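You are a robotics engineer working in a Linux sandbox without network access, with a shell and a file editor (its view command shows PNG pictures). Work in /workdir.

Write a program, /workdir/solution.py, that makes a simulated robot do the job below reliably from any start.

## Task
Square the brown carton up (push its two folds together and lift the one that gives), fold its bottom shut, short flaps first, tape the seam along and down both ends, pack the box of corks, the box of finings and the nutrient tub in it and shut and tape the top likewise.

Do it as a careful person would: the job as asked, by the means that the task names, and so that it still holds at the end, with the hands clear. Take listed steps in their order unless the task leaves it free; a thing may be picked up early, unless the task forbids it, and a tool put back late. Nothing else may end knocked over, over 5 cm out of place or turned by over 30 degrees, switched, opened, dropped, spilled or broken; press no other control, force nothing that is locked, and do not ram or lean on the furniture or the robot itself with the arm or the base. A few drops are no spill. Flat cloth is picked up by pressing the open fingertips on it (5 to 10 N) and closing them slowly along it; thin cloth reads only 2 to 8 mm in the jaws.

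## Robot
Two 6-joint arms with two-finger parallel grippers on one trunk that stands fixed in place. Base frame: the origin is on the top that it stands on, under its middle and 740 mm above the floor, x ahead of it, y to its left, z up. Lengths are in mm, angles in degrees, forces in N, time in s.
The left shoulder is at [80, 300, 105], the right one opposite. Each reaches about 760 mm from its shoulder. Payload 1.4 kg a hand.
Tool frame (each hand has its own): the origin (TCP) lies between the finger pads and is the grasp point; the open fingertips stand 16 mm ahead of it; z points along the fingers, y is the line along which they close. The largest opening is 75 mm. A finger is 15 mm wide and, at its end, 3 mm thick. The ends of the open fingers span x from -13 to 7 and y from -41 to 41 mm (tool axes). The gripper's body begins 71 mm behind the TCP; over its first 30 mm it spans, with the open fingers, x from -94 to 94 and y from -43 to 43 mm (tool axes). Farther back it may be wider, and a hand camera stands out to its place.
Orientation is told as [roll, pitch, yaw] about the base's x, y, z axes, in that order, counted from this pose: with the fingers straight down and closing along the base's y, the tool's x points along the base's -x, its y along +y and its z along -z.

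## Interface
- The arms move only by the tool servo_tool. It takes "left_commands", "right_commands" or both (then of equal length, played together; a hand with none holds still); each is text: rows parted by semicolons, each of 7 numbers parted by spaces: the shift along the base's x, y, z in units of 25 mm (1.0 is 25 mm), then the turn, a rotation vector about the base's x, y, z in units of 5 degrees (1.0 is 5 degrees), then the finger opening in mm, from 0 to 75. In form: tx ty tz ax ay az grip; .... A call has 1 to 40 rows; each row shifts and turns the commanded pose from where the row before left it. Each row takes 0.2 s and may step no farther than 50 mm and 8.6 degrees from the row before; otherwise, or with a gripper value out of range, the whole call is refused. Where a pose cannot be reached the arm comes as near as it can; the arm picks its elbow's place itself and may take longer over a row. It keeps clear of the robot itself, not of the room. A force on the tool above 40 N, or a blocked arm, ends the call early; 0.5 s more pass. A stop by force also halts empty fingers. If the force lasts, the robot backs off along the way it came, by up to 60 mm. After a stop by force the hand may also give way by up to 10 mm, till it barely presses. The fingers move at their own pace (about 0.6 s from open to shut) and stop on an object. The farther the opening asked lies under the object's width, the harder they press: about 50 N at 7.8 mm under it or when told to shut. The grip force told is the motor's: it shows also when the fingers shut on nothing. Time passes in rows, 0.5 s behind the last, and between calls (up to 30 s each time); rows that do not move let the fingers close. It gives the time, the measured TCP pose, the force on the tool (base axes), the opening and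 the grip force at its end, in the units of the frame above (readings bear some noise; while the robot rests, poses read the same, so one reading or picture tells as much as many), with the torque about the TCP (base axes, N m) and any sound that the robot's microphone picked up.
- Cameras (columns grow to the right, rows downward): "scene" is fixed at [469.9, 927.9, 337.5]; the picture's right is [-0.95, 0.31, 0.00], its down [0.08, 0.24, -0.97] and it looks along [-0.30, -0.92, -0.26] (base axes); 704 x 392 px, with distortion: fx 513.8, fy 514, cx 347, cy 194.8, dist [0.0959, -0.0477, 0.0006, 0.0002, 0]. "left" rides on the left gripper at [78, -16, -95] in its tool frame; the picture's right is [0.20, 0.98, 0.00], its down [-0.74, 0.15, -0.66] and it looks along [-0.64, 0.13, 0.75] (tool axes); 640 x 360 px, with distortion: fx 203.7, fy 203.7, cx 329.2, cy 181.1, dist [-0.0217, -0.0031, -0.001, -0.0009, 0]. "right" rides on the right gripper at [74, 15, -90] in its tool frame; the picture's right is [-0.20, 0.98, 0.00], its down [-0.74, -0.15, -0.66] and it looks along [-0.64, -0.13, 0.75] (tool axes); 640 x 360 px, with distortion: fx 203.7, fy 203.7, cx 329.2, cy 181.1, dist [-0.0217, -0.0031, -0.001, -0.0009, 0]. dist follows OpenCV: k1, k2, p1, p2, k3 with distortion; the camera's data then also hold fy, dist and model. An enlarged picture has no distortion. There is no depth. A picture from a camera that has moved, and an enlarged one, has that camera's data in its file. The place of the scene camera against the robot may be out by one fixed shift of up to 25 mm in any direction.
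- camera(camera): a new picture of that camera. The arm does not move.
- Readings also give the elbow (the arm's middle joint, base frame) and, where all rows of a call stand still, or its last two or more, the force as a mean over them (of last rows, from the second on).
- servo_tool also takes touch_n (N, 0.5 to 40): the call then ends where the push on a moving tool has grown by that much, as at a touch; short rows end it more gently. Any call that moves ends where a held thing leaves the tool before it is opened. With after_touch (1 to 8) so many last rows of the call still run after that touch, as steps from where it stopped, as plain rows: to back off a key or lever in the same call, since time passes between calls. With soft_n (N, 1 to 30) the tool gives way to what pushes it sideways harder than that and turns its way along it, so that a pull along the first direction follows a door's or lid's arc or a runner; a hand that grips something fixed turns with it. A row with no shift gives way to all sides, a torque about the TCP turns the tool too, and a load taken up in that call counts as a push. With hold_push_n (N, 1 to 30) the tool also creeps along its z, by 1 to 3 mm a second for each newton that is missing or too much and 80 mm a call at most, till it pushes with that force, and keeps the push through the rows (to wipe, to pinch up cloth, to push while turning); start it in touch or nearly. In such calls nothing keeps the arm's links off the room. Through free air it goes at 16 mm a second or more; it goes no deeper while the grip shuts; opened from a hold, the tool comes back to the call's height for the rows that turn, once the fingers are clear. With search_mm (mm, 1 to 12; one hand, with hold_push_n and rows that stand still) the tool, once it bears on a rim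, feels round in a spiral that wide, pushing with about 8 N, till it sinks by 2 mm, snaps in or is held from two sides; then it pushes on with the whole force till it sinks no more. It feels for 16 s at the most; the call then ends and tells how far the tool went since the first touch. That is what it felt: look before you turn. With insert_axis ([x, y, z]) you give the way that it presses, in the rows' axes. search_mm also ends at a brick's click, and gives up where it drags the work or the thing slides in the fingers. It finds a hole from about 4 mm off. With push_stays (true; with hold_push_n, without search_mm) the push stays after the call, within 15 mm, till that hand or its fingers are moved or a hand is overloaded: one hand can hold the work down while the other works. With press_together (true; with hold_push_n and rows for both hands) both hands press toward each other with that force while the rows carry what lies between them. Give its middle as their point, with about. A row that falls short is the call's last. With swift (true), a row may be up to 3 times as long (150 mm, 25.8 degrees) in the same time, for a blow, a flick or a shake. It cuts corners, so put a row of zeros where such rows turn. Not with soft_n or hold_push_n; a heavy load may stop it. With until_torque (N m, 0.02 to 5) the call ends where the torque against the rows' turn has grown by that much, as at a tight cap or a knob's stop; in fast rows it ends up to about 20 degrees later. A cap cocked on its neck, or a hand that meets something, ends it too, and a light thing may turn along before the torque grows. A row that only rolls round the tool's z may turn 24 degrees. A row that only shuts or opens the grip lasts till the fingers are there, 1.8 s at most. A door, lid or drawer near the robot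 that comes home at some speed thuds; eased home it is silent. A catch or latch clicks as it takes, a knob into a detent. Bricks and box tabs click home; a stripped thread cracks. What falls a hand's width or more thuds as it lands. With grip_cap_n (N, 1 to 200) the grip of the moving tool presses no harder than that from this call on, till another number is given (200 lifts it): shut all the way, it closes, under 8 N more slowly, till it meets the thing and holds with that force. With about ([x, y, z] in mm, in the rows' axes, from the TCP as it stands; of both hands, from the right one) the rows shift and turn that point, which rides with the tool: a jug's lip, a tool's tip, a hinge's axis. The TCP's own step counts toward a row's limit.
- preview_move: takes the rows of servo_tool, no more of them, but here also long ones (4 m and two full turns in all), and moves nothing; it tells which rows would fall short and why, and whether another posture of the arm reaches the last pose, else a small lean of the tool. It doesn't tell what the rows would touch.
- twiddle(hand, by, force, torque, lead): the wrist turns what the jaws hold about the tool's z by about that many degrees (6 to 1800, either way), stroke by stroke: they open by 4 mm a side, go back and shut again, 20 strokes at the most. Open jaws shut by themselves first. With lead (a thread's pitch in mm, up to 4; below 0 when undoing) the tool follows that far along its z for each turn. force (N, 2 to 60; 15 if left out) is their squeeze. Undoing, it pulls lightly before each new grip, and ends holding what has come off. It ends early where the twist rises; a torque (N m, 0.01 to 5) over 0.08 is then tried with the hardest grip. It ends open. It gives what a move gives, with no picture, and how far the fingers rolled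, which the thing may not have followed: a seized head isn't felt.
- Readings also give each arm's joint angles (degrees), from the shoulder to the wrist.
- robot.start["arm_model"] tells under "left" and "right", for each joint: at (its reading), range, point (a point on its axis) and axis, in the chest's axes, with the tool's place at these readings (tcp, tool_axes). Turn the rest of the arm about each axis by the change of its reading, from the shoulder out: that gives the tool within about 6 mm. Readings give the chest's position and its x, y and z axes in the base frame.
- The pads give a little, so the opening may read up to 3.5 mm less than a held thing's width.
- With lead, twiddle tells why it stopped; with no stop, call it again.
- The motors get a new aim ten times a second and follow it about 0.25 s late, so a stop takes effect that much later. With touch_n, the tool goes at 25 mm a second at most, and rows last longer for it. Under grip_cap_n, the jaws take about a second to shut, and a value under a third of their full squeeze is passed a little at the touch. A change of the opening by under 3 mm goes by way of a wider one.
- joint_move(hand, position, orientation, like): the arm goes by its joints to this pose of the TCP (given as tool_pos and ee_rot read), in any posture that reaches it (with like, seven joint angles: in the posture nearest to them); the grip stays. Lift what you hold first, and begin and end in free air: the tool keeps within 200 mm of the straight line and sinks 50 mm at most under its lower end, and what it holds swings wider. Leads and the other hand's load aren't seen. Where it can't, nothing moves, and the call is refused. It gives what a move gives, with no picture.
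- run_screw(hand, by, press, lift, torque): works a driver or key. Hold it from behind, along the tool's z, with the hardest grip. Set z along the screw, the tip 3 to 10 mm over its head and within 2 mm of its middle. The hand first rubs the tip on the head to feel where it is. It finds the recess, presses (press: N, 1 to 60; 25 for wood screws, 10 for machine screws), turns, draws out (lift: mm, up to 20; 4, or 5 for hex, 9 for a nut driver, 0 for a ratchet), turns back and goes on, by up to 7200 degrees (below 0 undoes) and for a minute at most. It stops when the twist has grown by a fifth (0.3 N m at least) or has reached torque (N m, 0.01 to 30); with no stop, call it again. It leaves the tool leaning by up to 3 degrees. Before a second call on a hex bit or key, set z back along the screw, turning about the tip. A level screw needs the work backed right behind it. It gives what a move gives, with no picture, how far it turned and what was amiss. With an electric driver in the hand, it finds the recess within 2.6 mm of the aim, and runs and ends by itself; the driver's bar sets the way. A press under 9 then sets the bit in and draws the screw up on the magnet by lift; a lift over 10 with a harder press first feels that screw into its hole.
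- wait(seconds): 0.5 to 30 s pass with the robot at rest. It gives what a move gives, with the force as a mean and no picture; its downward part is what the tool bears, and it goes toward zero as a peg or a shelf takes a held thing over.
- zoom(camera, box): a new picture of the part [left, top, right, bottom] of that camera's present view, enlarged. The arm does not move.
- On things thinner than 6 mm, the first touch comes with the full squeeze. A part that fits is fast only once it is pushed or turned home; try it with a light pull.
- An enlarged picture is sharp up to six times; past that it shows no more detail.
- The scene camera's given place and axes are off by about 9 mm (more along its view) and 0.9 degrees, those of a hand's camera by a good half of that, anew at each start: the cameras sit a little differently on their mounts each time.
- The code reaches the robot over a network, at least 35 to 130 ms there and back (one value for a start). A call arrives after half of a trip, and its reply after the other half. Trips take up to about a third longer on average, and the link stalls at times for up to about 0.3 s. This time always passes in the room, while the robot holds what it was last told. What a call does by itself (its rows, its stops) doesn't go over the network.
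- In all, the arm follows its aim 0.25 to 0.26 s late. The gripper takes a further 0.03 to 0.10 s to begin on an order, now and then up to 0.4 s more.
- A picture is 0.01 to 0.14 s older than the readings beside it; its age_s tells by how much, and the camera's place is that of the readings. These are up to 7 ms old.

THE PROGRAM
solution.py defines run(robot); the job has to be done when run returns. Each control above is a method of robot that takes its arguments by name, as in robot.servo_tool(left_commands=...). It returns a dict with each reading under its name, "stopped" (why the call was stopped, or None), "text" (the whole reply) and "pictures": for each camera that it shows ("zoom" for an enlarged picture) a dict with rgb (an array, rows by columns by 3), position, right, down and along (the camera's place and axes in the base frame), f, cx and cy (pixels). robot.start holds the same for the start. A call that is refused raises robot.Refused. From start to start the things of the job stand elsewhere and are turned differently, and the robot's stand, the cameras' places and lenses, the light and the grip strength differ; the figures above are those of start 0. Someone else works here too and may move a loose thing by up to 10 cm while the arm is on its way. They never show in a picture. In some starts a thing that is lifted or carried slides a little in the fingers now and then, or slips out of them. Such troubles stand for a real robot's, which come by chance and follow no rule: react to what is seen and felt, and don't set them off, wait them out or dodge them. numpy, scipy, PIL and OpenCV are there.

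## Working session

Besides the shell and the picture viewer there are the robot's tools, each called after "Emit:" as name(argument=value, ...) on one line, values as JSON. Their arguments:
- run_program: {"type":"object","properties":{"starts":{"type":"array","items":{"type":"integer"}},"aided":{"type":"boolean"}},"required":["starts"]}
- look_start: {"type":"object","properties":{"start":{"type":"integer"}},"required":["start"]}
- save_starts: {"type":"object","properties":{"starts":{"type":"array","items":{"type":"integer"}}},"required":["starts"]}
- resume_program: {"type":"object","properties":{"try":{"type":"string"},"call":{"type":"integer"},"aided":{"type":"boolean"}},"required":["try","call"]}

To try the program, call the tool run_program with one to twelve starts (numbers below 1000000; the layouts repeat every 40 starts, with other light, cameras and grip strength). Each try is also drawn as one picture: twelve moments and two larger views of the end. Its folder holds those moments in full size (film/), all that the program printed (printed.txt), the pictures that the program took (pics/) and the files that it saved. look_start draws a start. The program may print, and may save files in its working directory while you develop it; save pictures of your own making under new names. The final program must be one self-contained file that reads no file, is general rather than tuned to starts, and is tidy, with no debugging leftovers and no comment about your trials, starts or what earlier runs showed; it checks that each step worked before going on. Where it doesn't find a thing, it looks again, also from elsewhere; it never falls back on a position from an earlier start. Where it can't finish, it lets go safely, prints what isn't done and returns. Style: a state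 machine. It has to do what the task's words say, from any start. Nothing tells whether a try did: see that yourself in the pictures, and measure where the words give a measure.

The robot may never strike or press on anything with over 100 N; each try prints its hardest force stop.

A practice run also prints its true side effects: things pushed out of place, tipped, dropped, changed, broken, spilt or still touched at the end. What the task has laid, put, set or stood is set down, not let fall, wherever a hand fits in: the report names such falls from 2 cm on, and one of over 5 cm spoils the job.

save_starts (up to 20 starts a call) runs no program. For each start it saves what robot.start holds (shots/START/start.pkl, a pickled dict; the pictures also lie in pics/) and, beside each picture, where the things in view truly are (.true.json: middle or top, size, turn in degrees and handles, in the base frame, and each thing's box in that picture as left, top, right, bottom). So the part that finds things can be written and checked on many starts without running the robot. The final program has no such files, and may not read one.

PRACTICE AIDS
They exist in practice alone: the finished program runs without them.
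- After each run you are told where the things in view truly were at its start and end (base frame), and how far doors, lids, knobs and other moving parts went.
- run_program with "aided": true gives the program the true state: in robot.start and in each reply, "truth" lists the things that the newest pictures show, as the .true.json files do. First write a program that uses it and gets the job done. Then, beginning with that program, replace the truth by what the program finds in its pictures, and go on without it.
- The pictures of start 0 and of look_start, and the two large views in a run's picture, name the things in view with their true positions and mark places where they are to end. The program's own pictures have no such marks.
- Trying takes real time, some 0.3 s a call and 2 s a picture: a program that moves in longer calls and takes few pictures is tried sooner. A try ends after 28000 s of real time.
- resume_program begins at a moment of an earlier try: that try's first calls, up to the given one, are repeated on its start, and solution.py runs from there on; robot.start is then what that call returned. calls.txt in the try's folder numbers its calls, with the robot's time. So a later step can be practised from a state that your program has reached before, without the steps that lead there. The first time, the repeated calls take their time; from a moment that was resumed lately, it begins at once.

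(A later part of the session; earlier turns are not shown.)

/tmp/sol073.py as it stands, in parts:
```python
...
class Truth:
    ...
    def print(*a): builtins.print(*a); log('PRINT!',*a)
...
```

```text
truly, at the start (base frame, mm): brown carton middle [356.0, 102.0, 14.0], turned 96.0 degrees; box of corks middle [162.0, -140.0, 37.0], turned -103.0 degrees; brown carton inside top [400.0, 107.0, 91.0], turned 96.0 degrees; box of finings middle [446.0, -161.0, 40.0], turned 107.0 degrees; nutrient tub middle [372.0, -136.0, 44.0], turned 10.0 degrees; brown carton right bottom flap middle [422.0, 295.0, 16.0], turned to -0.0 degrees (shut 90.0, open 0.0); brown carton back bottom flap middle [429.0, 260.0, 23.0], turned to 0.0 degrees (shut 90.0, open 0.0); brown carton back wall middle [341.0, 252.0, 23.0], turned to 178.0 degrees (shut 90.0, open 0.0); brown carton right wall middle [337.0, 287.0, 16.0], turned to 2.0 degrees (shut 90.0, open 0.0); packing board middle [311.0, 189.0, 6.0], turned 89.0 degrees; brown carton right top flap middle [253.0, 278.0, 16.0], turned to -0.0 degrees (shut 90.0, open 0.0); brown carton back top flap middle [253.0, 243.0, 23.0], turned to 0.0 degrees (shut 90.0, open 0.0); brown carton front bottom flap middle [444.0, 111.0, 14.0], turned to 0.0 degrees (shut 90.0, open 0.0); red tape gun middle [313.0, 502.0, 41.0], turned -176.0 degrees; brown carton left bottom flap middle [444.0, 76.0, 20.0], turned to 0.0 degrees (shut 90.0, open 0.0); brown carton left wall middle [359.0, 68.0, 20.0], turned to 2.0 degrees (shut 90.0, open 0.0)
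truly, at the end (base frame, mm): brown carton middle [299.0, 125.0, 64.0], turned 12.0 degrees; packing board middle [311.0, 189.0, 6.0], turned 89.0 degrees; red tape gun middle [302.0, 504.0, 41.0], turned -176.0 degrees; brown carton front top flap middle [307.0, 87.0, 115.0], turned to 90.2 degrees (shut 90.0, open 0.0); brown carton right top flap middle [390.0, 64.0, 111.0], turned to 90.2 degrees (shut 90.0, open 0.0); brown carton left top flap middle [245.0, 36.0, 111.0], turned to 90.0 degrees (shut 90.0, open 0.0); brown carton front bottom flap middle [307.0, 87.0, 14.0], turned to 90.0 degrees (shut 90.0, open 0.0); brown carton right wall middle [427.0, 73.0, 64.0], turned to 87.7 degrees (shut 90.0, open 0.0); brown carton back top flap middle [329.0, 13.0, 115.0], turned to 90.3 degrees (shut 90.0, open 0.0); brown carton back wall middle [337.0, -24.0, 64.0], turned to 92.3 degrees (shut 90.0, open 0.0); brown carton left wall middle [208.0, 27.0, 64.0], turned to 87.7 degrees (shut 90.0, open 0.0)
truly, parts that move: brown carton right bottom flap turns from 90 (shut) to 0 (open) degrees: -0 at the start, -0 to 146.7 on the way, 89.7 at the end; brown carton back bottom flap turns from 90 (shut) to 0 (open) degrees: 0 at the start, -1.3 to 90.3 on the way, 90 at the end; brown carton back wall turns from 90 (shut) to 0 (open) degrees: 178 at the start, 45 to 178 on the way, 92.3 at the end; brown carton right wall turns from 90 (shut) to 0 (open) degrees: 2 at the start, 2 to 135 on the way, 87.7 at the end; brown carton right top flap turns from 90 (shut) to 0 (open) degrees: -0 at the start, -0 to 150.2 on the way, 90.2 at the end; brown carton back top flap turns from 90 (shut) to 0 (open) degrees: 0 at the start, -1.5 to 90.3 on the way, 90.3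 at the end; brown carton front bottom flap turns from 90 (shut) to 0 (open) degrees: 0 at the start, -0.2 to 90.4 on the way, 90 at the end; brown carton left bottom flap turns from 90 (shut) to 0 (open) degrees: 0 at the start, 0 to 147.8 on the way, 89.7 at the end
make_room: a move ended early (stopped in row 8 (right hand): the held thing left the tool; the commanded pose is now the measured one)
take_gun: a move ended early (stopped in row 15 (left hand): the held thing left the tool; the commanded pose is now the measured one)
The job is done.

start 8035: the program ran to its end; ended at 1773 s after 877 calls; force stops 0; side effects: none; picture: runs/084_start8035/film.png
truly, at the start (base frame, mm): box of corks middle [225.0, -147.0, 37.0], turned 73.0 degrees; brown carton inside top [337.0, 164.0, 91.0], turned 57.0 degrees; box of finings middle [372.0, -139.0, 40.0], turned 95.0 degrees; brown carton back wall middle [382.0, 314.0, 23.0], turned to 178.0 degrees (shut 90.0, open 0.0); brown carton back bottom flap middle [456.0, 265.0, 23.0], turned to 0.0 degrees (shut 90.0, open 0.0); brown carton right bottom flap middle [472.0, 296.0, 16.0], turned to -0.0 degrees (shut 90.0, open 0.0); packing board middle [338.0, 243.0, 6.0], turned 88.0 degrees; brown carton back top flap middle [308.0, 362.0, 23.0], turned to 0.0 degrees (shut 90.0, open 0.0); brown carton front bottom flap middle [374.0, 140.0, 14.0], turned to 0.0 degrees (shut 90.0, open 0.0); brown carton left wall middle [280.0, 159.0, 20.0], turned to 2.0 degrees (shut 90.0, open 0.0); brown carton left bottom flap middle [352.0, 112.0, 20.0], turned to 0.0 degrees (shut 90.0, open 0.0); brown carton left top flap middle [209.0, 206.0, 20.0], turned to 0.0 degrees (shut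 90.0, open 0.0); red tape gun middle [345.0, 556.0, 41.0], turned -177.0 degrees
truly, at the end (base frame, mm): brown carton middle [308.0, 121.0, 64.0], turned 9.0 degrees; packing board middle [338.0, 243.0, 6.0], turned 88.0 degrees; brown carton front top flap middle [314.0, 84.0, 115.0], turned to 90.2 degrees (shut 90.0, open 0.0); red tape gun middle [335.0, 561.0, 41.0], turned -177.0 degrees; brown carton right top flap middle [396.0, 56.0, 111.0], turned to 89.9 degrees (shut 90.0, open 0.0); brown carton front bottom flap middle [314.0, 84.0, 14.0], turned to 90.0 degrees (shut 90.0, open 0.0); brown carton back top flap middle [332.0, 8.0, 115.0], turned to 90.3 degrees (shut 90.0, open 0.0); brown carton right wall middle [434.0, 63.0, 64.0], turned to 87.6 degrees (shut 90.0, open 0.0); brown carton back wall middle [338.0, -29.0, 64.0], turned to 92.4 degrees (shut 90.0, open 0.0); brown carton left wall middle [213.0, 28.0, 64.0], turned to 87.6 degrees (shut 90.0, open 0.0); brown carton back bottom flap middle [332.0, 8.0, 14.0], turned to 90.0 degrees (shut 90.0, open 0.0)
truly, parts that move: brown carton back wall turns from 90 (shut) to 0 (open) degrees: 178 at the start, 45 to 178 on the way, 92.4 at the end; brown carton back bottom flap turns from 90 (shut) to 0 (open) degrees: 0 at the start, -1.6 to 90.3 on the way, 90 at the end; brown carton right bottom flap turns from 90 (shut) to 0 (open) degrees: -0 at the start, -0 to 148.4 on the way, 89.7 at the end; brown carton back top flap turns from 90 (shut) to 0 (open) degrees: 0 at the start, -0.5 to 90.3 on the way, 90.3 at the end; brown carton front bottom flap turns from 90 (shut) to 0 (open) degrees: 0 at the start, 0 to 90.4 on the way, 90 at the end; brown carton left wall turns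 from 90 (shut) to 0 (open) degrees: 2 at the start, 2 to 135 on the way, 87.6 at the end; brown carton left bottom flap turns from 90 (shut) to 0 (open) degrees: 0 at the start, 0 to 148.5 on the way, 89.7 at the end; brown carton left top flap turns from 90 (shut) to 0 (open) degrees: 0 at the start, 0 to 100.5 on the way, 89.9 at the end
make_room: the box of finings does not seem to be where it was
pack: a move ended early (stopped in row 15 (right hand): the held thing left the tool; the commanded pose is now the measured one)
The job is done.

start 8038: the program ran to its end; ended at 1232 s after 608 calls; force stops 0; side effects: none; picture: runs/084_start8038/film.png
truly, at the start (base frame, mm): box of corks middle [353.0, -77.0, 37.0], turned 176.0 degrees; brown carton inside top [383.0, 103.0, 91.0], turned 76.0 degrees; box of finings middle [125.0, -111.0, 18.0], turned 97.0 degrees; nutrient tub middle [475.0, -180.0, 44.0], turned -153.0 degrees; brown carton back wall middle [376.0, 259.0, 23.0], turned to 178.0 degrees (shut 90.0, open 0.0); brown carton back bottom flap middle [462.0, 238.0, 23.0], turned to 0.0 degrees (shut 90.0, open 0.0); brown carton back top flap middle [290.0, 281.0, 23.0], turned to 0.0 degrees (shut 90.0, open 0.0); packing board middle [333.0, 193.0, 6.0], turned 91.0 degrees; brown carton front bottom flap middle [426.0, 93.0, 14.0], turned to 0.0 degrees (shut 90.0, open 0.0); brown carton front top flap middle [253.0, 135.0, 14.0], turned to 0.0 degrees (shut 90.0, open 0.0); red tape gun middle [321.0, 506.0, 41.0], turned -174.0 degrees; brown carton left wall middle [331.0, 80.0, 20.0], turned to 2.0 degrees (shut 90.0, open 0.0); brown carton left bottom flap middle [414.0, 59.0, 20.0], turned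 to 0.0 degrees (shut 90.0, open 0.0); brown carton left top flap middle [249.0, 100.0, 20.0], turned to 0.0 degrees (shut 90.0, open 0.0)
truly, at the end (base frame, mm): brown carton middle [309.0, 121.0, 64.0], turned 9.0 degrees; packing board middle [333.0, 193.0, 6.0], turned 91.0 degrees; red tape gun middle [322.0, 506.0, 41.0], turned -173.0 degrees; brown carton front top flap middle [315.0, 83.0, 115.0], turned to 90.2 degrees (shut 90.0, open 0.0); brown carton right top flap middle [397.0, 56.0, 110.0], turned to 91.7 degrees (shut 90.0, open 0.0); brown carton left top flap middle [251.0, 36.0, 111.0], turned to 90.0 degrees (shut 90.0, open 0.0); brown carton right wall middle [435.0, 64.0, 64.0], turned to 87.5 degrees (shut 90.0, open 0.0); brown carton back top flap middle [334.0, 8.0, 115.0], turned to 90.3 degrees (shut 90.0, open 0.0); brown carton back wall middle [340.0, -30.0, 64.0], turned to 92.5 degrees (shut 90.0, open 0.0); brown carton left wall middle [214.0, 28.0, 64.0], turned to 87.5 degrees (shut 90.0, open 0.0)
truly, parts that move: brown carton back wall turns from 90 (shut) to 0 (open) degrees: 178 at the start, 45 to 178 on the way, 92.5 at the end; brown carton back bottom flap turns from 90 (shut) to 0 (open) degrees: 0 at the start, -1.5 to 90.3 on the way, 90 at the end; brown carton back top flap turns from 90 (shut) to 0 (open) degrees: 0 at the start, -0.6 to 90.3 on the way, 90.3 at the end; brown carton front bottom flap turns from 90 (shut) to 0 (open) degrees: 0 at the start, 0 to 90.4 on the way, 90 at the end; brown carton front top flap turns from 90 (shut) to 0 (open) degrees: 0 at the start, -0.4 to 90.5 on the way, 90.2 at the end; brown carton left wall turns from 90 (shut) to 0 (open) degrees: 2 at the start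, 2 to 135 on the way, 87.5 at the end; brown carton left bottom flap turns from 90 (shut) to 0 (open) degrees: 0 at the start, 0 to 148 on the way, 89.7 at the end; brown carton left top flap turns from 90 (shut) to 0 (open) degrees: 0 at the start, -1.4 to 115.6 on the way, 90 at the end
The job is done.
```

```bash
cd /workdir; cmp solution.py final_c.py.txt && echo same; cat verify.py; ls runs | grep ^084; ls runs/084_start8018
```

```text
same
import sys,glob,json,os,cv2,numpy as np
def cams(run):
    o=[]
    for f in sorted(glob.glob('runs/%s/pics/*.json'%run),key=lambda f:int(os.path.basename(f).split('_')[0])):
        if 'true' in f or 'scene' in f: continue
        d=json.load(open(f)); d['n']=int(os.path.basename(f).split('_')[0]); d['file']=f[:-4]+'png'; d['hand']=f.split('_')[-1][:-5]; o.append(d)
    return o
def crop(d,c,size=185,px=210):
    im=cv2.imread(d['file']); e=np.array(d['position']); w=np.array(c)-e; w/=np.linalg.norm(w); ex=np.cross(w,[0,0,1]); ex/=np.linalg.norm(ex); ey=np.cross(w,ex)
    a,b=np.meshgrid(np.linspace(-size,size,px),np.linspace(-size*.8,size*.8,int(px*.8))); P=c+a[...,None]*ex+b[...,None]*ey-e
    z=P@d['along']; u=P@d['right']/z*d['f']+d['cx']; v=P@d['down']/z*d['f']+d['cy']
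    o=cv2.remap(im,u.astype(np.float32),v.astype(np.float32),cv2.INTER_CUBIC)
    return np.clip(o*(215/np.percentile(o,98)),0,255).astype(np.uint8)
rows=[]
for run in sys.argv[1:]:
    C=cams(run); row=[]
    ks=[k for k,d in enumerate(C) if d['hand']=='left' and d['position'][0]>480 and k>34 and k+1<len(C) and C[k+1]['hand']=='right' and C[k+1]['position'][0]<200 and C[k+1]['n']==d['n']+1]
    print(run,[C[k]['n'] for k in ks])
    b,t=ks[0],ks[-1]
    ins=[d for d in C[b+4:t] if d['hand']=='right' and d['position'][1]>-40 and d['position'][2]>320 and d['along'][2]<-.9]
    row=[crop(C[b+1],(323,52,160)),crop(C[b],(323,52,160)),crop(ins[-1],(322,45,40),170),crop(C[t+1],(322,45,85)),crop(C[t-2],(322,45,85)),crop(C[t],(322,45,85))]
    r=np.hstack(row); cv2.putText(r,run[-4:],(3,14),0,.5,(255,255,255),2); rows.append(r)
cv2.imwrite('pics/a.png',np.vstack(rows))
084_start8004
084_start8006
084_start8011
084_start8018
084_start8019
084_start8020
084_start8021
084_start8022
084_start8023
084_start8024
084_start8035
084_start8038
calls.txt
film
film.png
pics
printed.txt
solution.py
```

```bash
cd /workdir; python3 verify.py 084_start80{04,06,11,19,20,21} && cp pics/a.png pics/v084_1.png; python3 verify.py 084_start80{22,23,24,35,38} && cp pics/a.png pics/v084_2.png; ls -la pics/v084_*
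```

```text
084_start8004 [411, 652]
084_start8006 [418, 677]
084_start8011 [464, 708]
084_start8019 [421, 660]
084_start8020 [457, 694]
084_start8021 [540, 886]
084_start8022 [415, 766]
084_start8023 [412, 650]
084_start8024 [511, 761]
084_start8035 [493, 925]
084_start8038 [416, 650]
-rw-r--r-- 1 agent agent 1896763 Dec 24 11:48 pics/v084_1.png
-rw-r--r-- 1 agent agent 1555623 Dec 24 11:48 pics/v084_2.png
```

View /workdir/pics/v084_1.png

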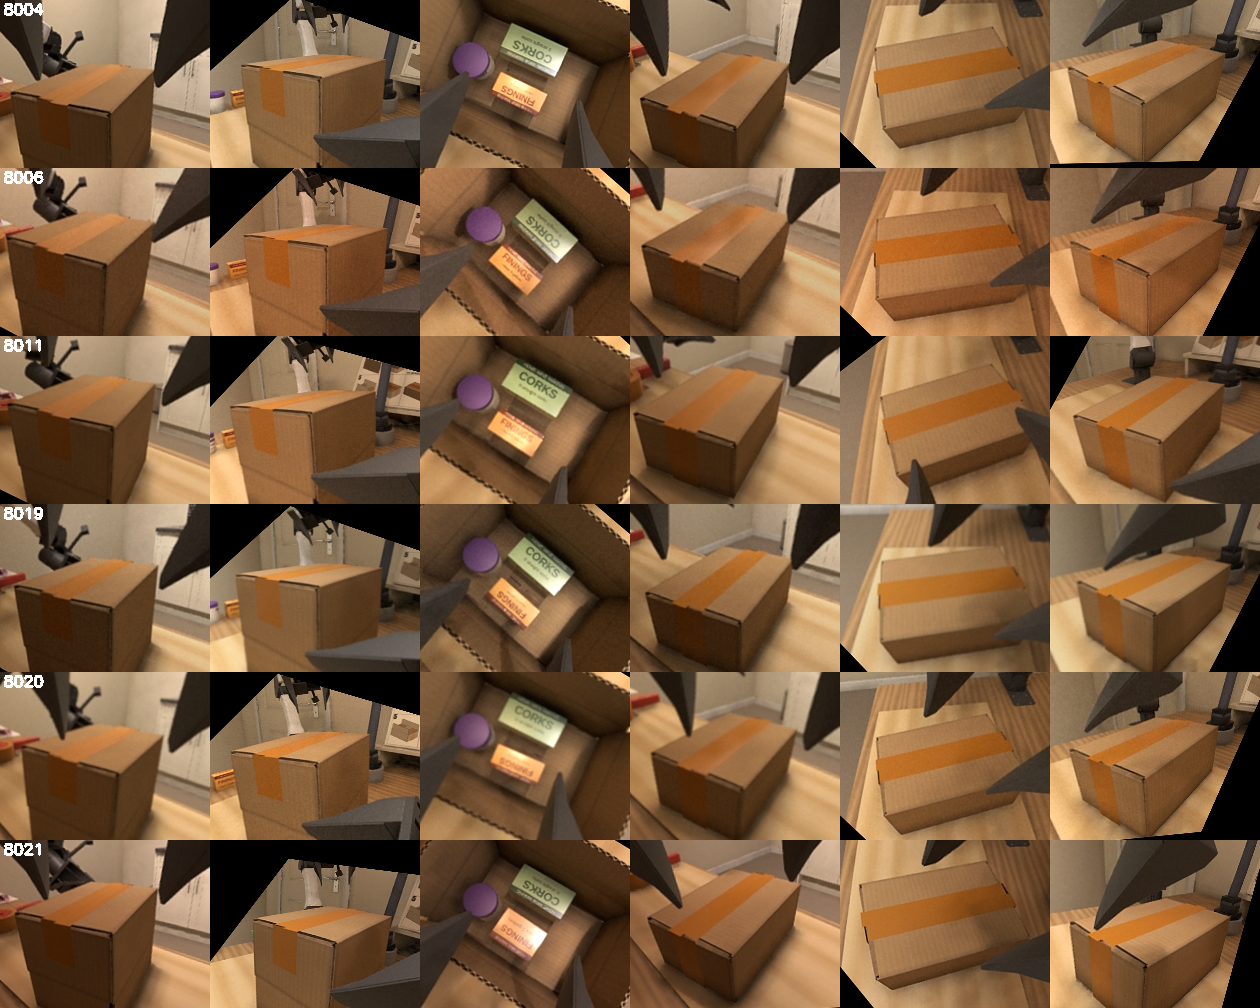

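View /workdir/pics/v084_2.png

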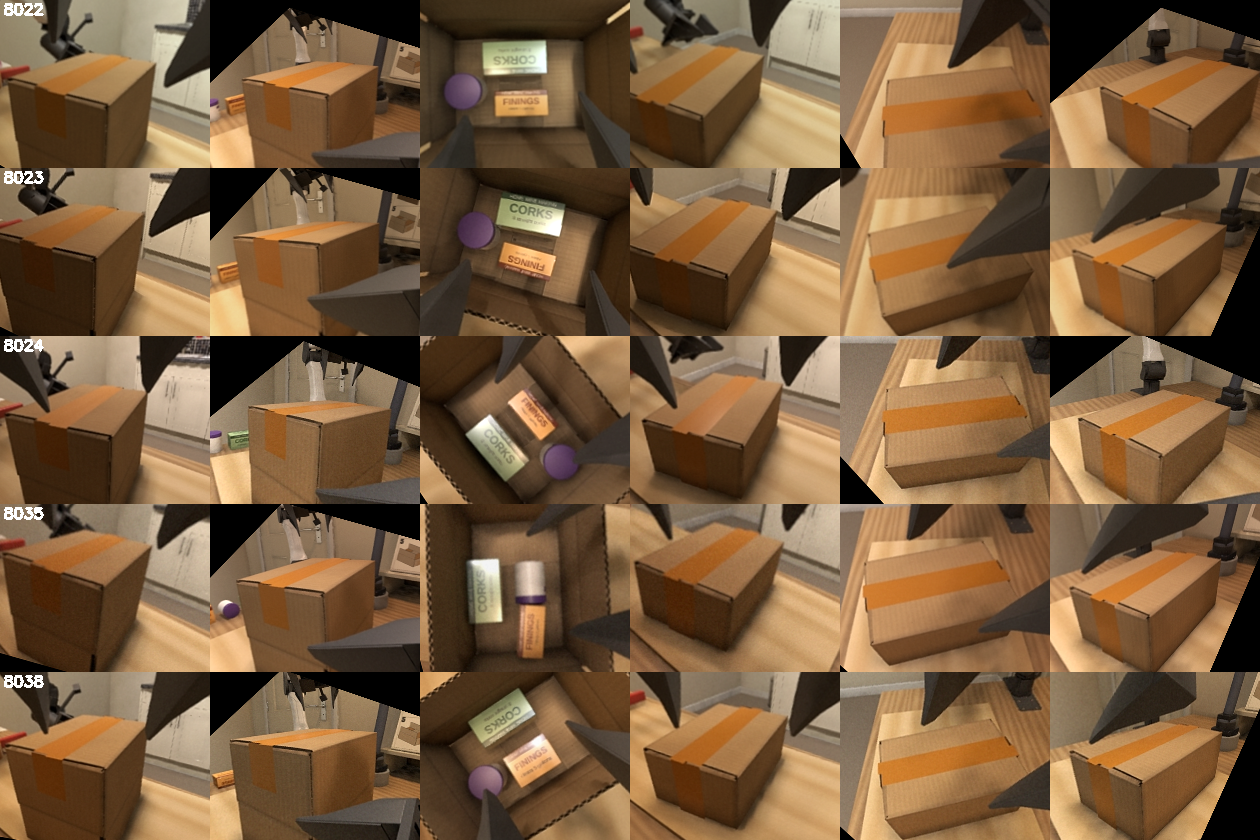

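View /workdir/runs/084_start8018/film.png

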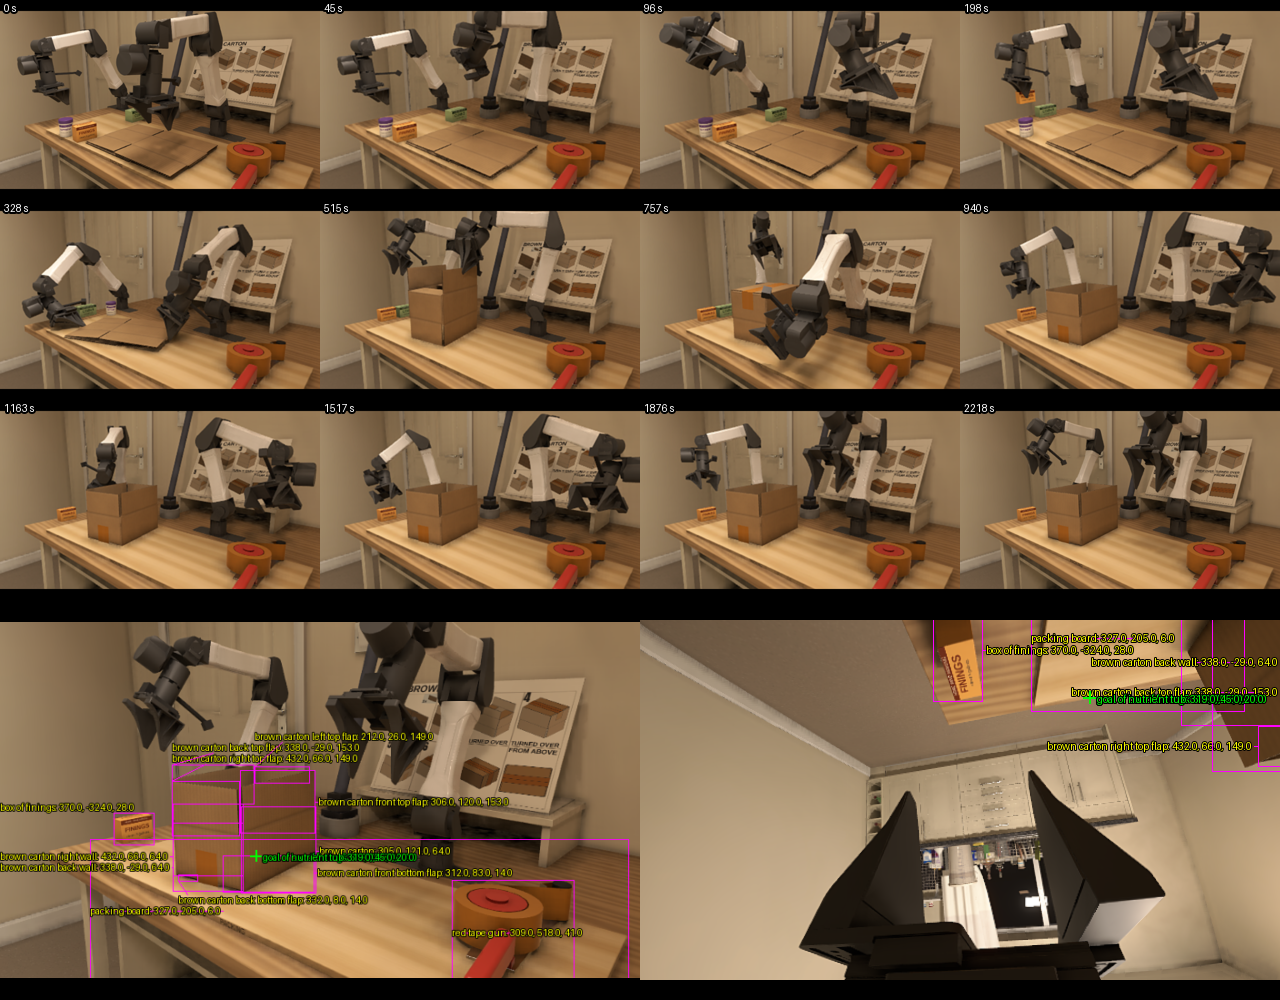

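```bash
cd /workdir; cat runs/084_start8018/printed.txt | tail -40; grep -n "out of reach" solution.py; ls runs/084_start8018/pics | tail -12
```

```text
pack: the box of corks does not seem to be where it was
make_room: the box of corks is out of reach
make_room: the box of corks is out of reach
make_room: the box of corks is out of reach
make_room: the box of corks is out of reach
make_room: the box of corks is out of reach
make_room: the box of corks is out of reach
make_room: the box of corks is out of reach
make_room: the box of corks is out of reach
make_room: the box of corks is out of reach
make_room: the box of corks is out of reach
make_room: the box of corks is out of reach
make_room: the box of corks is out of reach
make_room: the box of corks is out of reach
make_room: the box of corks is out of reach
Not done: packing the box of corks, packing the box of finings, folding the top shut, taping the top, putting the tape gun back
418:            if reply['stopped'] or 'out of reach' in reply['text'] and max(shortfalls, default=np.inf) > 10:
420:                self.resume(rest, reply['stopped'] or 'out of reach', retries)
1607:            raise Trouble(f'the {name} is out of reach')
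986_left.json
986_left.png
987_right.json
987_right.png
990_left.json
990_left.png
993_left.json
993_left.png
996_left.json
996_left.png
999_right.json
999_right.png
```

```bash
cd /workdir; cat runs/084_start8035/printed.txt; echo; cat runs/084_start8024/printed.txt; echo; sed -n 1540,1760p solution.py
```

```text
make_room: the box of finings does not seem to be where it was
pack: a move ended early (stopped in row 15 (right hand): the held thing left the tool; the commanded pose is now the measured one)
The job is done.

make_room: a move ended early (stopped in row 8 (right hand): the held thing left the tool; the commanded pose is now the measured one)
take_gun: a move ended early (stopped in row 15 (left hand): the held thing left the tool; the commanded pose is now the measured one)
The job is done.


    def seek_gun(self):
        self.body.wait(1)
        self.free_hand(self.left)
        self.locate_gun()
        return self.check_shut

    def seek_all(self):
        self.locate_carton(self.body.arms)
        self.locate_gun()
        for name in list(self.items):
            self.locate_item(name)
        return self.make_room

    # ---- Handling the three things ----

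    def best_grasp(self, name, box, packing=False):
        """The way to take a thing from above that keeps farthest from its neighbours."""
        arm, upright = self.right, np.abs(box.R[2]).argmax()
        down = -box.R[:, upright] * np.sign(box.R[2, upright])
        across, along = sorted((k for k in range(3) if k != upright), key=lambda k: box.size[k])
        width, reach = box.size[across], max(0, box.size[along] / 2 - 26)
        round_top = name == TUB and upright == 2
        rise = 4 if name == TUB and not round_top else box.size[upright] / 2 - 9
        level = np.c_[np.cross(box.R[:, across], down), box.R[:, across], down]
        grip, grasps = min(75, width + 22), []
        for turn, lean, sway, offset in itertools.product(
                range(0, 360, 15 if round_top else 180),
                (0,) if packing else (0, -12, 12, -24, 24, -34, 34),
                (0,) if packing or round_top else (0, -9, 9),
                (min(reach, 9),) if packing else {0, reach, -reach}):
            R = level @ rot_z(turn)
            goal = Goal(box.centre - R @ (offset, 0, rise), R @ rot_y(lean) @ rot_x(sway), grip)
            if arm.can_reach(goal):
                q, margin = arm.joints_for(goal.p, goal.R)
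                gap = self.body.clearance(arm, q, grip, (name,), table=False)[0]
                merit = (min(gap, 14) + .3 * min(margin, 12) - .15 * abs(lean) - .6 * abs(sway)
                         - .1 * abs(offset) - .01 * abs(q[5]))
                grasps.append(Grasp(merit, goal, width))
        return max(grasps, key=lambda grasp: grasp.merit, default=Grasp(-np.inf, None, width))

    def reach_for(self, arm, name, goal, heights):
        """Lowers a hand round a thing, looking twice on the way. Returns where the thing lies."""
        body, box = self.body, self.body.obstacles[name]
        body.move(arm, arm.above(goal._replace(grip=75), heights[0]))
        for height in heights:
            if height < heights[0]:
                body.go_one(arm, arm.above(goal, height), step=12)
                body.settle(arm)
            score, seen = refit_item(body.pictures(arm), name, box)
            in_place = score > .4 and norm(seen.centre - box.centre) < 25
            if not in_place:
                break
            turn = seen.R @ box.R.T
            goal, box = Goal(seen.centre + turn @ (goal.p - box.centre), turn @ goal.R, goal.grip), seen
        self.confirm(in_place, name)
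        if norm(arm.above(goal, heights[-1]).p - arm.p) > 3:
            body.go_one(arm, arm.above(goal, heights[-1]), step=12)
            body.settle(arm)
        body.go_one(arm, goal, step=8)
        return box

    def pick(self, name, packing=False):
        """Lifts a thing with the right hand. Returns how it lies in the tool frame."""
        body, arm = self.body, self.right
        grasp = self.best_grasp(name, self.items[name], packing)
        if grasp.goal is None:
            raise Trouble(f'the {name} is out of reach')
        box = self.items[name] = self.reach_for(arm, name, grasp.goal, (70, 32))
        self.expect_arrival([arm], 14, f'the fingers do not get round the {name}')
        p, R = arm.pose()
        body.go(right=Goal(grip=0), grip_cap_n=20)
        if abs(arm.width - grasp.width + 1) > 7:
            raise Trouble(f'the {name} is not in the fingers')
        held = Box((box.centre - p) @ R * (1, 0, 1), box.size, arm.R.T @ box.R)
        del body.obstacles[name]
        self.in_hand = name, held
        arm.held = [(*centre, grasp.width / 2 + 6) for centre in
                    held._replace(size=np.maximum(box.size - grasp.width, 0)).points()]
        body.go(right=arm.above(Goal(arm.p, arm.R), 85), step=15)
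        return held

    def parking_goal(self, name, held):
        """Where to set a held thing down: flat, to the right of the working area or else short of it.

        Where its grasp is too awkward for that, it goes to a place where it can be taken anew.
        """
        arm = self.right
        axes = self.items[name].R
        upright = np.abs(axes[2]).argmax()
        up = axes[:, upright] * np.sign(axes[2, upright])
        axes = Rotation.align_vectors([UP], [up])[0].as_matrix() @ axes
        long = axes[:, max((k for k in range(3) if k != upright), key=lambda k: held.size[k])]
        over_board = self.board._replace(size=self.board.size + 900 * UP)
        rows = np.arange(WORK_RIGHT - 32, min(WORK_RIGHT - 55, self.board.points()[:, 1].min() - 65), -10)
        for y, x in (*itertools.product(rows, range(230, 460, 5)),
                     *itertools.product(range(-260, -150, 10), range(160, WORK_NEAR - 20, 10)),
                     *itertools.product(range(-200, -80, 20), range(300, 400, 20))):
            options = []
            for turn in range(0, 360, 30 if name == TUB else 180):
                box = Box(vec(x, y, held.size[upright] / 2 - 2), held.size, rot_z(turn - bearing(long)) @ axes)
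                if over_board.distance((box.points() + box.centre) / 2).max() < -11:
                    box = box._replace(centre=box.centre + BOARD_TOP * UP)
                elif over_board.distance(box.points(3)).min() < 8:
                    continue
                if any(other.distance(box.points(5)).min() < 20 for other in self.body.obstacles.values()):
                    continue
                R = box.R @ held.R.T
                goal = Goal(box.centre - R @ held.centre, R)
                q, margin = arm.joints_for(goal.p, R)
                if margin > 6 and self.body.clearance(arm, q, table=False)[0] > 10:
                    options.append((norm(q - arm.q), goal, box))
            if options:
                _, goal, box = min(options, key=lambda option: option[0])
                if self.best_grasp(name, box.placed(vec(-15, 0, 0), np.eye(3)), packing=True).goal:
                    return goal, box
        raise Trouble(f'there is no room to set the {name} aside')

    def set_aside(self):
        body, arm, (name, held) = self.body, self.right, self.in_hand
        goal, box = self.parking_goal(name, held)
        body.move(arm, arm.above(goal, 85))
        body.go(right=[arm.above(goal, 20), goal], step=10, hold=1)
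        body.go(right=Goal(grip=min(75, arm.width + 16)))
        arm.let_go()
        self.note_item(name, box)
        self.set_down[name] = box.centre
        body.go(right=arm.above(goal, 70), step=15)

    def push_clear(self, name, way):
        """Pushes a thing along its length, away from the robot's foot that leaves no room for a finger."""
        body, arm, box = self.body, self.right, self.items[name]
        outward = unit(box.centre * LEVEL)
        behind = box.centre * LEVEL - (np.abs(way @ box.R) @ box.size / 2 + 20) * way + 5 * outward + 30 * UP
        start = Goal(behind, tool(bearing(-way), 90), 20)
        body.move(arm, arm.above(start, 80))
        body.go(right=[start, Goal(behind + 70 * way + 8 * outward), Goal(behind + 55 * way + 80 * UP)], step=8)
        self.note_item(name, box.placed(55 * way, np.eye(3)))
        self.locate_item(name)

    def is_parked(self, name):
        box = self.items[name]
        is_aside = box.points()[:, 1].max() < WORK_RIGHT + 15 or box.centre[0] < WORK_NEAR
        return (is_aside and norm(box.centre - self.set_down.get(name, ZERO)) < 25
                and self.best_grasp(name, box, packing=True).goal)

    def make_room(self):
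        """Moves the thing that is easiest to take, though not the same one twice running."""
        merits = {name: min(8, self.best_grasp(name, box).merit)
                  for name, box in self.items.items() if not self.is_parked(name)}
        if not merits:
            return self.check_carton if self.gun.near(self.gun_place, 25, 12) else self.shift_gun
        name = self.last_moved = max(merits, key=lambda name: (name != self.last_moved, merits[name]))
        box = self.items[name]
        length = unit(box.R[:, (box.size * (np.abs(box.R[2]) < .7)).argmax()] * LEVEL)
        if merits[name] < 2 and box.distance(20 * UP) < FOOT_RADIUS + 28 and abs(length @ unit(box.centre)) < .6:
            self.push_clear(name, length * np.sign(length @ (1, -1, 0)))
        else:
            self.pick(name)
            self.set_aside()
        return self.make_room

    # ---- Handling the tape gun ----

    def measure_gun(self):
        """The gun may slide in the fingers, so the place of its roller is taken from a picture."""
        if self.left.width < GUN_HANDLE - 8:
            raise Trouble('the tape gun has slipped out of the fingers')
        origin, R = self.gun_in_hand = fit_held_gun(self.body.pictures(self.left), self.left)
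        self.left.contact = origin + R @ GUN_ROLLER

    def fetch_gun(self):
        body, arm = self.body, self.left
        gun = self.reach_for(arm, GUN, Goal(self.gun(*GUN_GRASP), tool(self.gun.yaw + 180, 90), 56), (110, 45))
        body.go(left=Goal(grip=0))
        if abs(arm.width - GUN_HANDLE) > 6:
            raise Trouble('the tape gun is not in the fingers')
        arm.mass, arm.mass_centre, arm.held = GUN_MASS, vec(50, 0, 0), GUN_BALLS
        self.gun_in_hand = (gun.centre - arm.p) @ arm.R, arm.R.T @ gun.R
        del body.obstacles[GUN]
        body.go(left=arm.above(Goal(arm.p, arm.R), 100), step=15)
        self.measure_gun()

    def laying_goal(self):
        R = self.gun_place.R @ self.gun_in_hand[1].T
        return Goal(self.gun_place.origin - R @ self.gun_in_hand[0], R)

    def lay_gun(self):
        body, arm = self.body, self.left
        body.move(arm, arm.above(self.laying_goal(), 80))
        with contextlib.suppress(Trouble):
            self.measure_gun()
        goal = self.laying_goal()
        body.go(left=arm.above(goal, 25), step=12)
        body.settle(arm)
        body.go(left=goal, step=8, hold=1)
        arm.let_go()
        body.go(left=goal)
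        body.go(left=Goal(grip=56))
        self.note_gun(self.gun_place)
        body.go(left=arm.above(goal, 100))

    def tip_gun_over(self, gun):
        """Lays a gun that stands on its roll back on its plate, by a push against the top of the roll."""
        body, arm, options = self.body, self.left, []
        top, way = gun.centre + gun.R @ TAPE_ROLL[0] + 40 * UP, -unit(gun.R[:, 2] * LEVEL)
        for heading in range(-90, 91, 15):
            push = [arm.leaning(top + distance * way, tool(heading, 90), FINGERTIP, 0) for distance in (-40, 40)]
            postures, margins = zip(*(arm.joints_for(goal.p, goal.R) for goal in push))
            options.append((min(*margins, *body.clearance(arm, postures, 0, (GUN,))), push))
        room, push = max(options, key=lambda option: option[0])
        if room < -5:
            raise Trouble('there is no room to lay the fallen tape gun flat')
        body.move(arm, arm.above(push[0], 60))
        body.go(left=push + [arm.above(push[1], 60)], step=6)

    def shift_gun(self):
        self.fetch_gun()
        self.lay_gun()
        self.locate_gun()
        return self.make_room
```

View /workdir/runs/084_start8035/film.png

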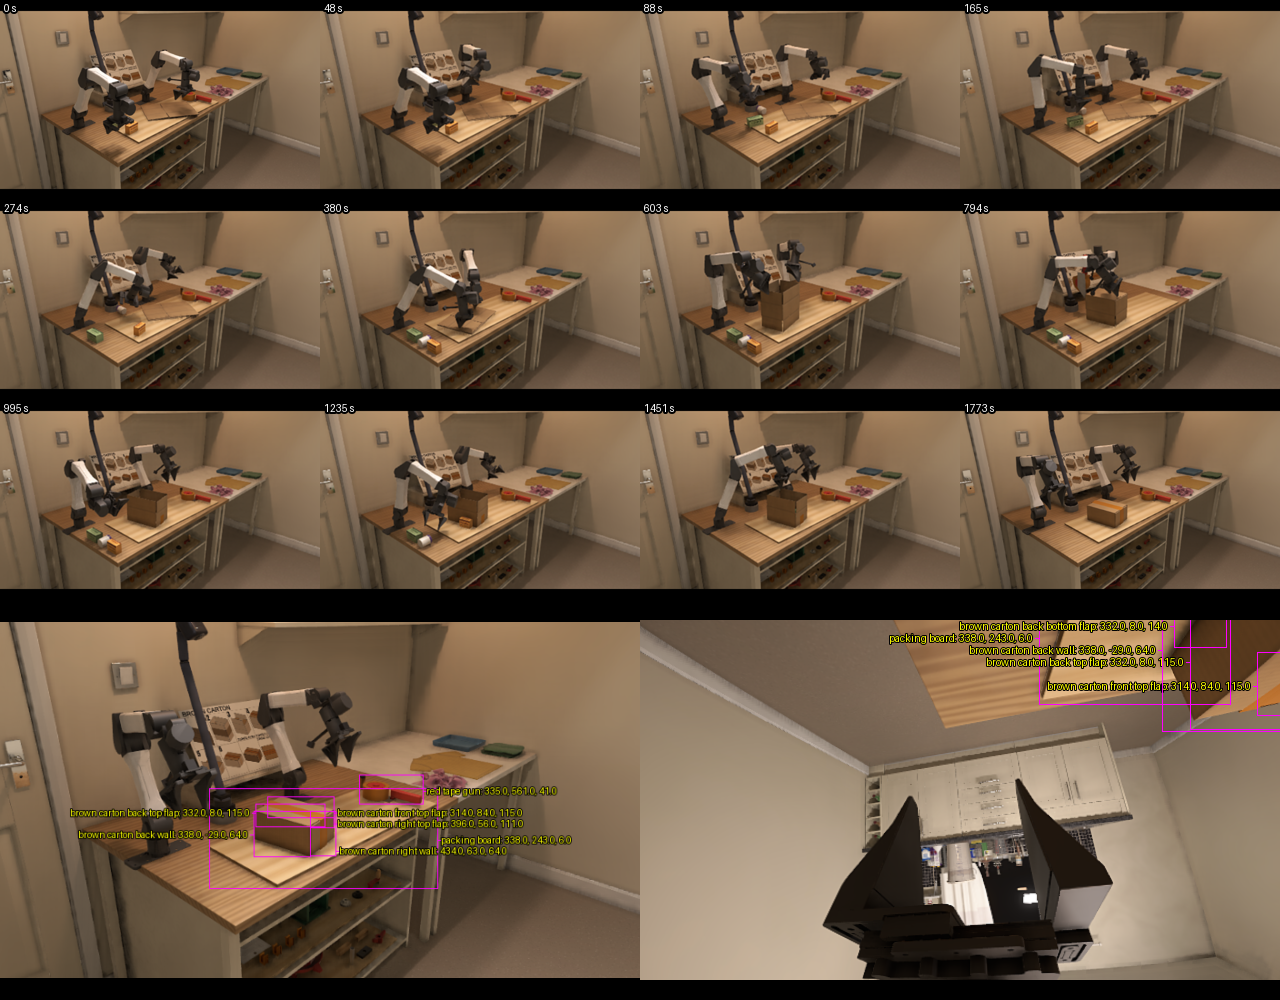

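```bash
cd /workdir; cat > sheet.py <<'E'
import sys,glob,os,cv2,numpy as np
run,cam,a,b,out=sys.argv[1],sys.argv[2],int(sys.argv[3]),int(sys.argv[4]),sys.argv[5]
fs=sorted(glob.glob(f'runs/{run}/pics/*_{cam}.png'),key=lambda f:int(os.path.basename(f).split('_')[0]))
fs=[f for f in fs if a<=int(os.path.basename(f).split('_')[0])<=b]
print(len(fs))
if len(fs)>24: fs=[fs[int(i)] for i in np.linspace(0,len(fs)-1,24)]
ims=[]
for f in fs:
    im=cv2.resize(cv2.imread(f),(400,225)); cv2.putText(im,os.path.basename(f)[:-4],(3,14),0,.5,(255,255,255),2); ims.append(im)
while len(ims)%4: ims.append(np.zeros_like(ims[0]))
cv2.imwrite(out,np.vstack([np.hstack(ims[i:i+4]) for i in range(0,len(ims),4)]))
E
python3 sheet.py 084_start8018 right 560 700 pics/s8018.png; python3 sheet.py 084_start8035 right 60 260 pics/s8035.png
```

```text
33
38
```

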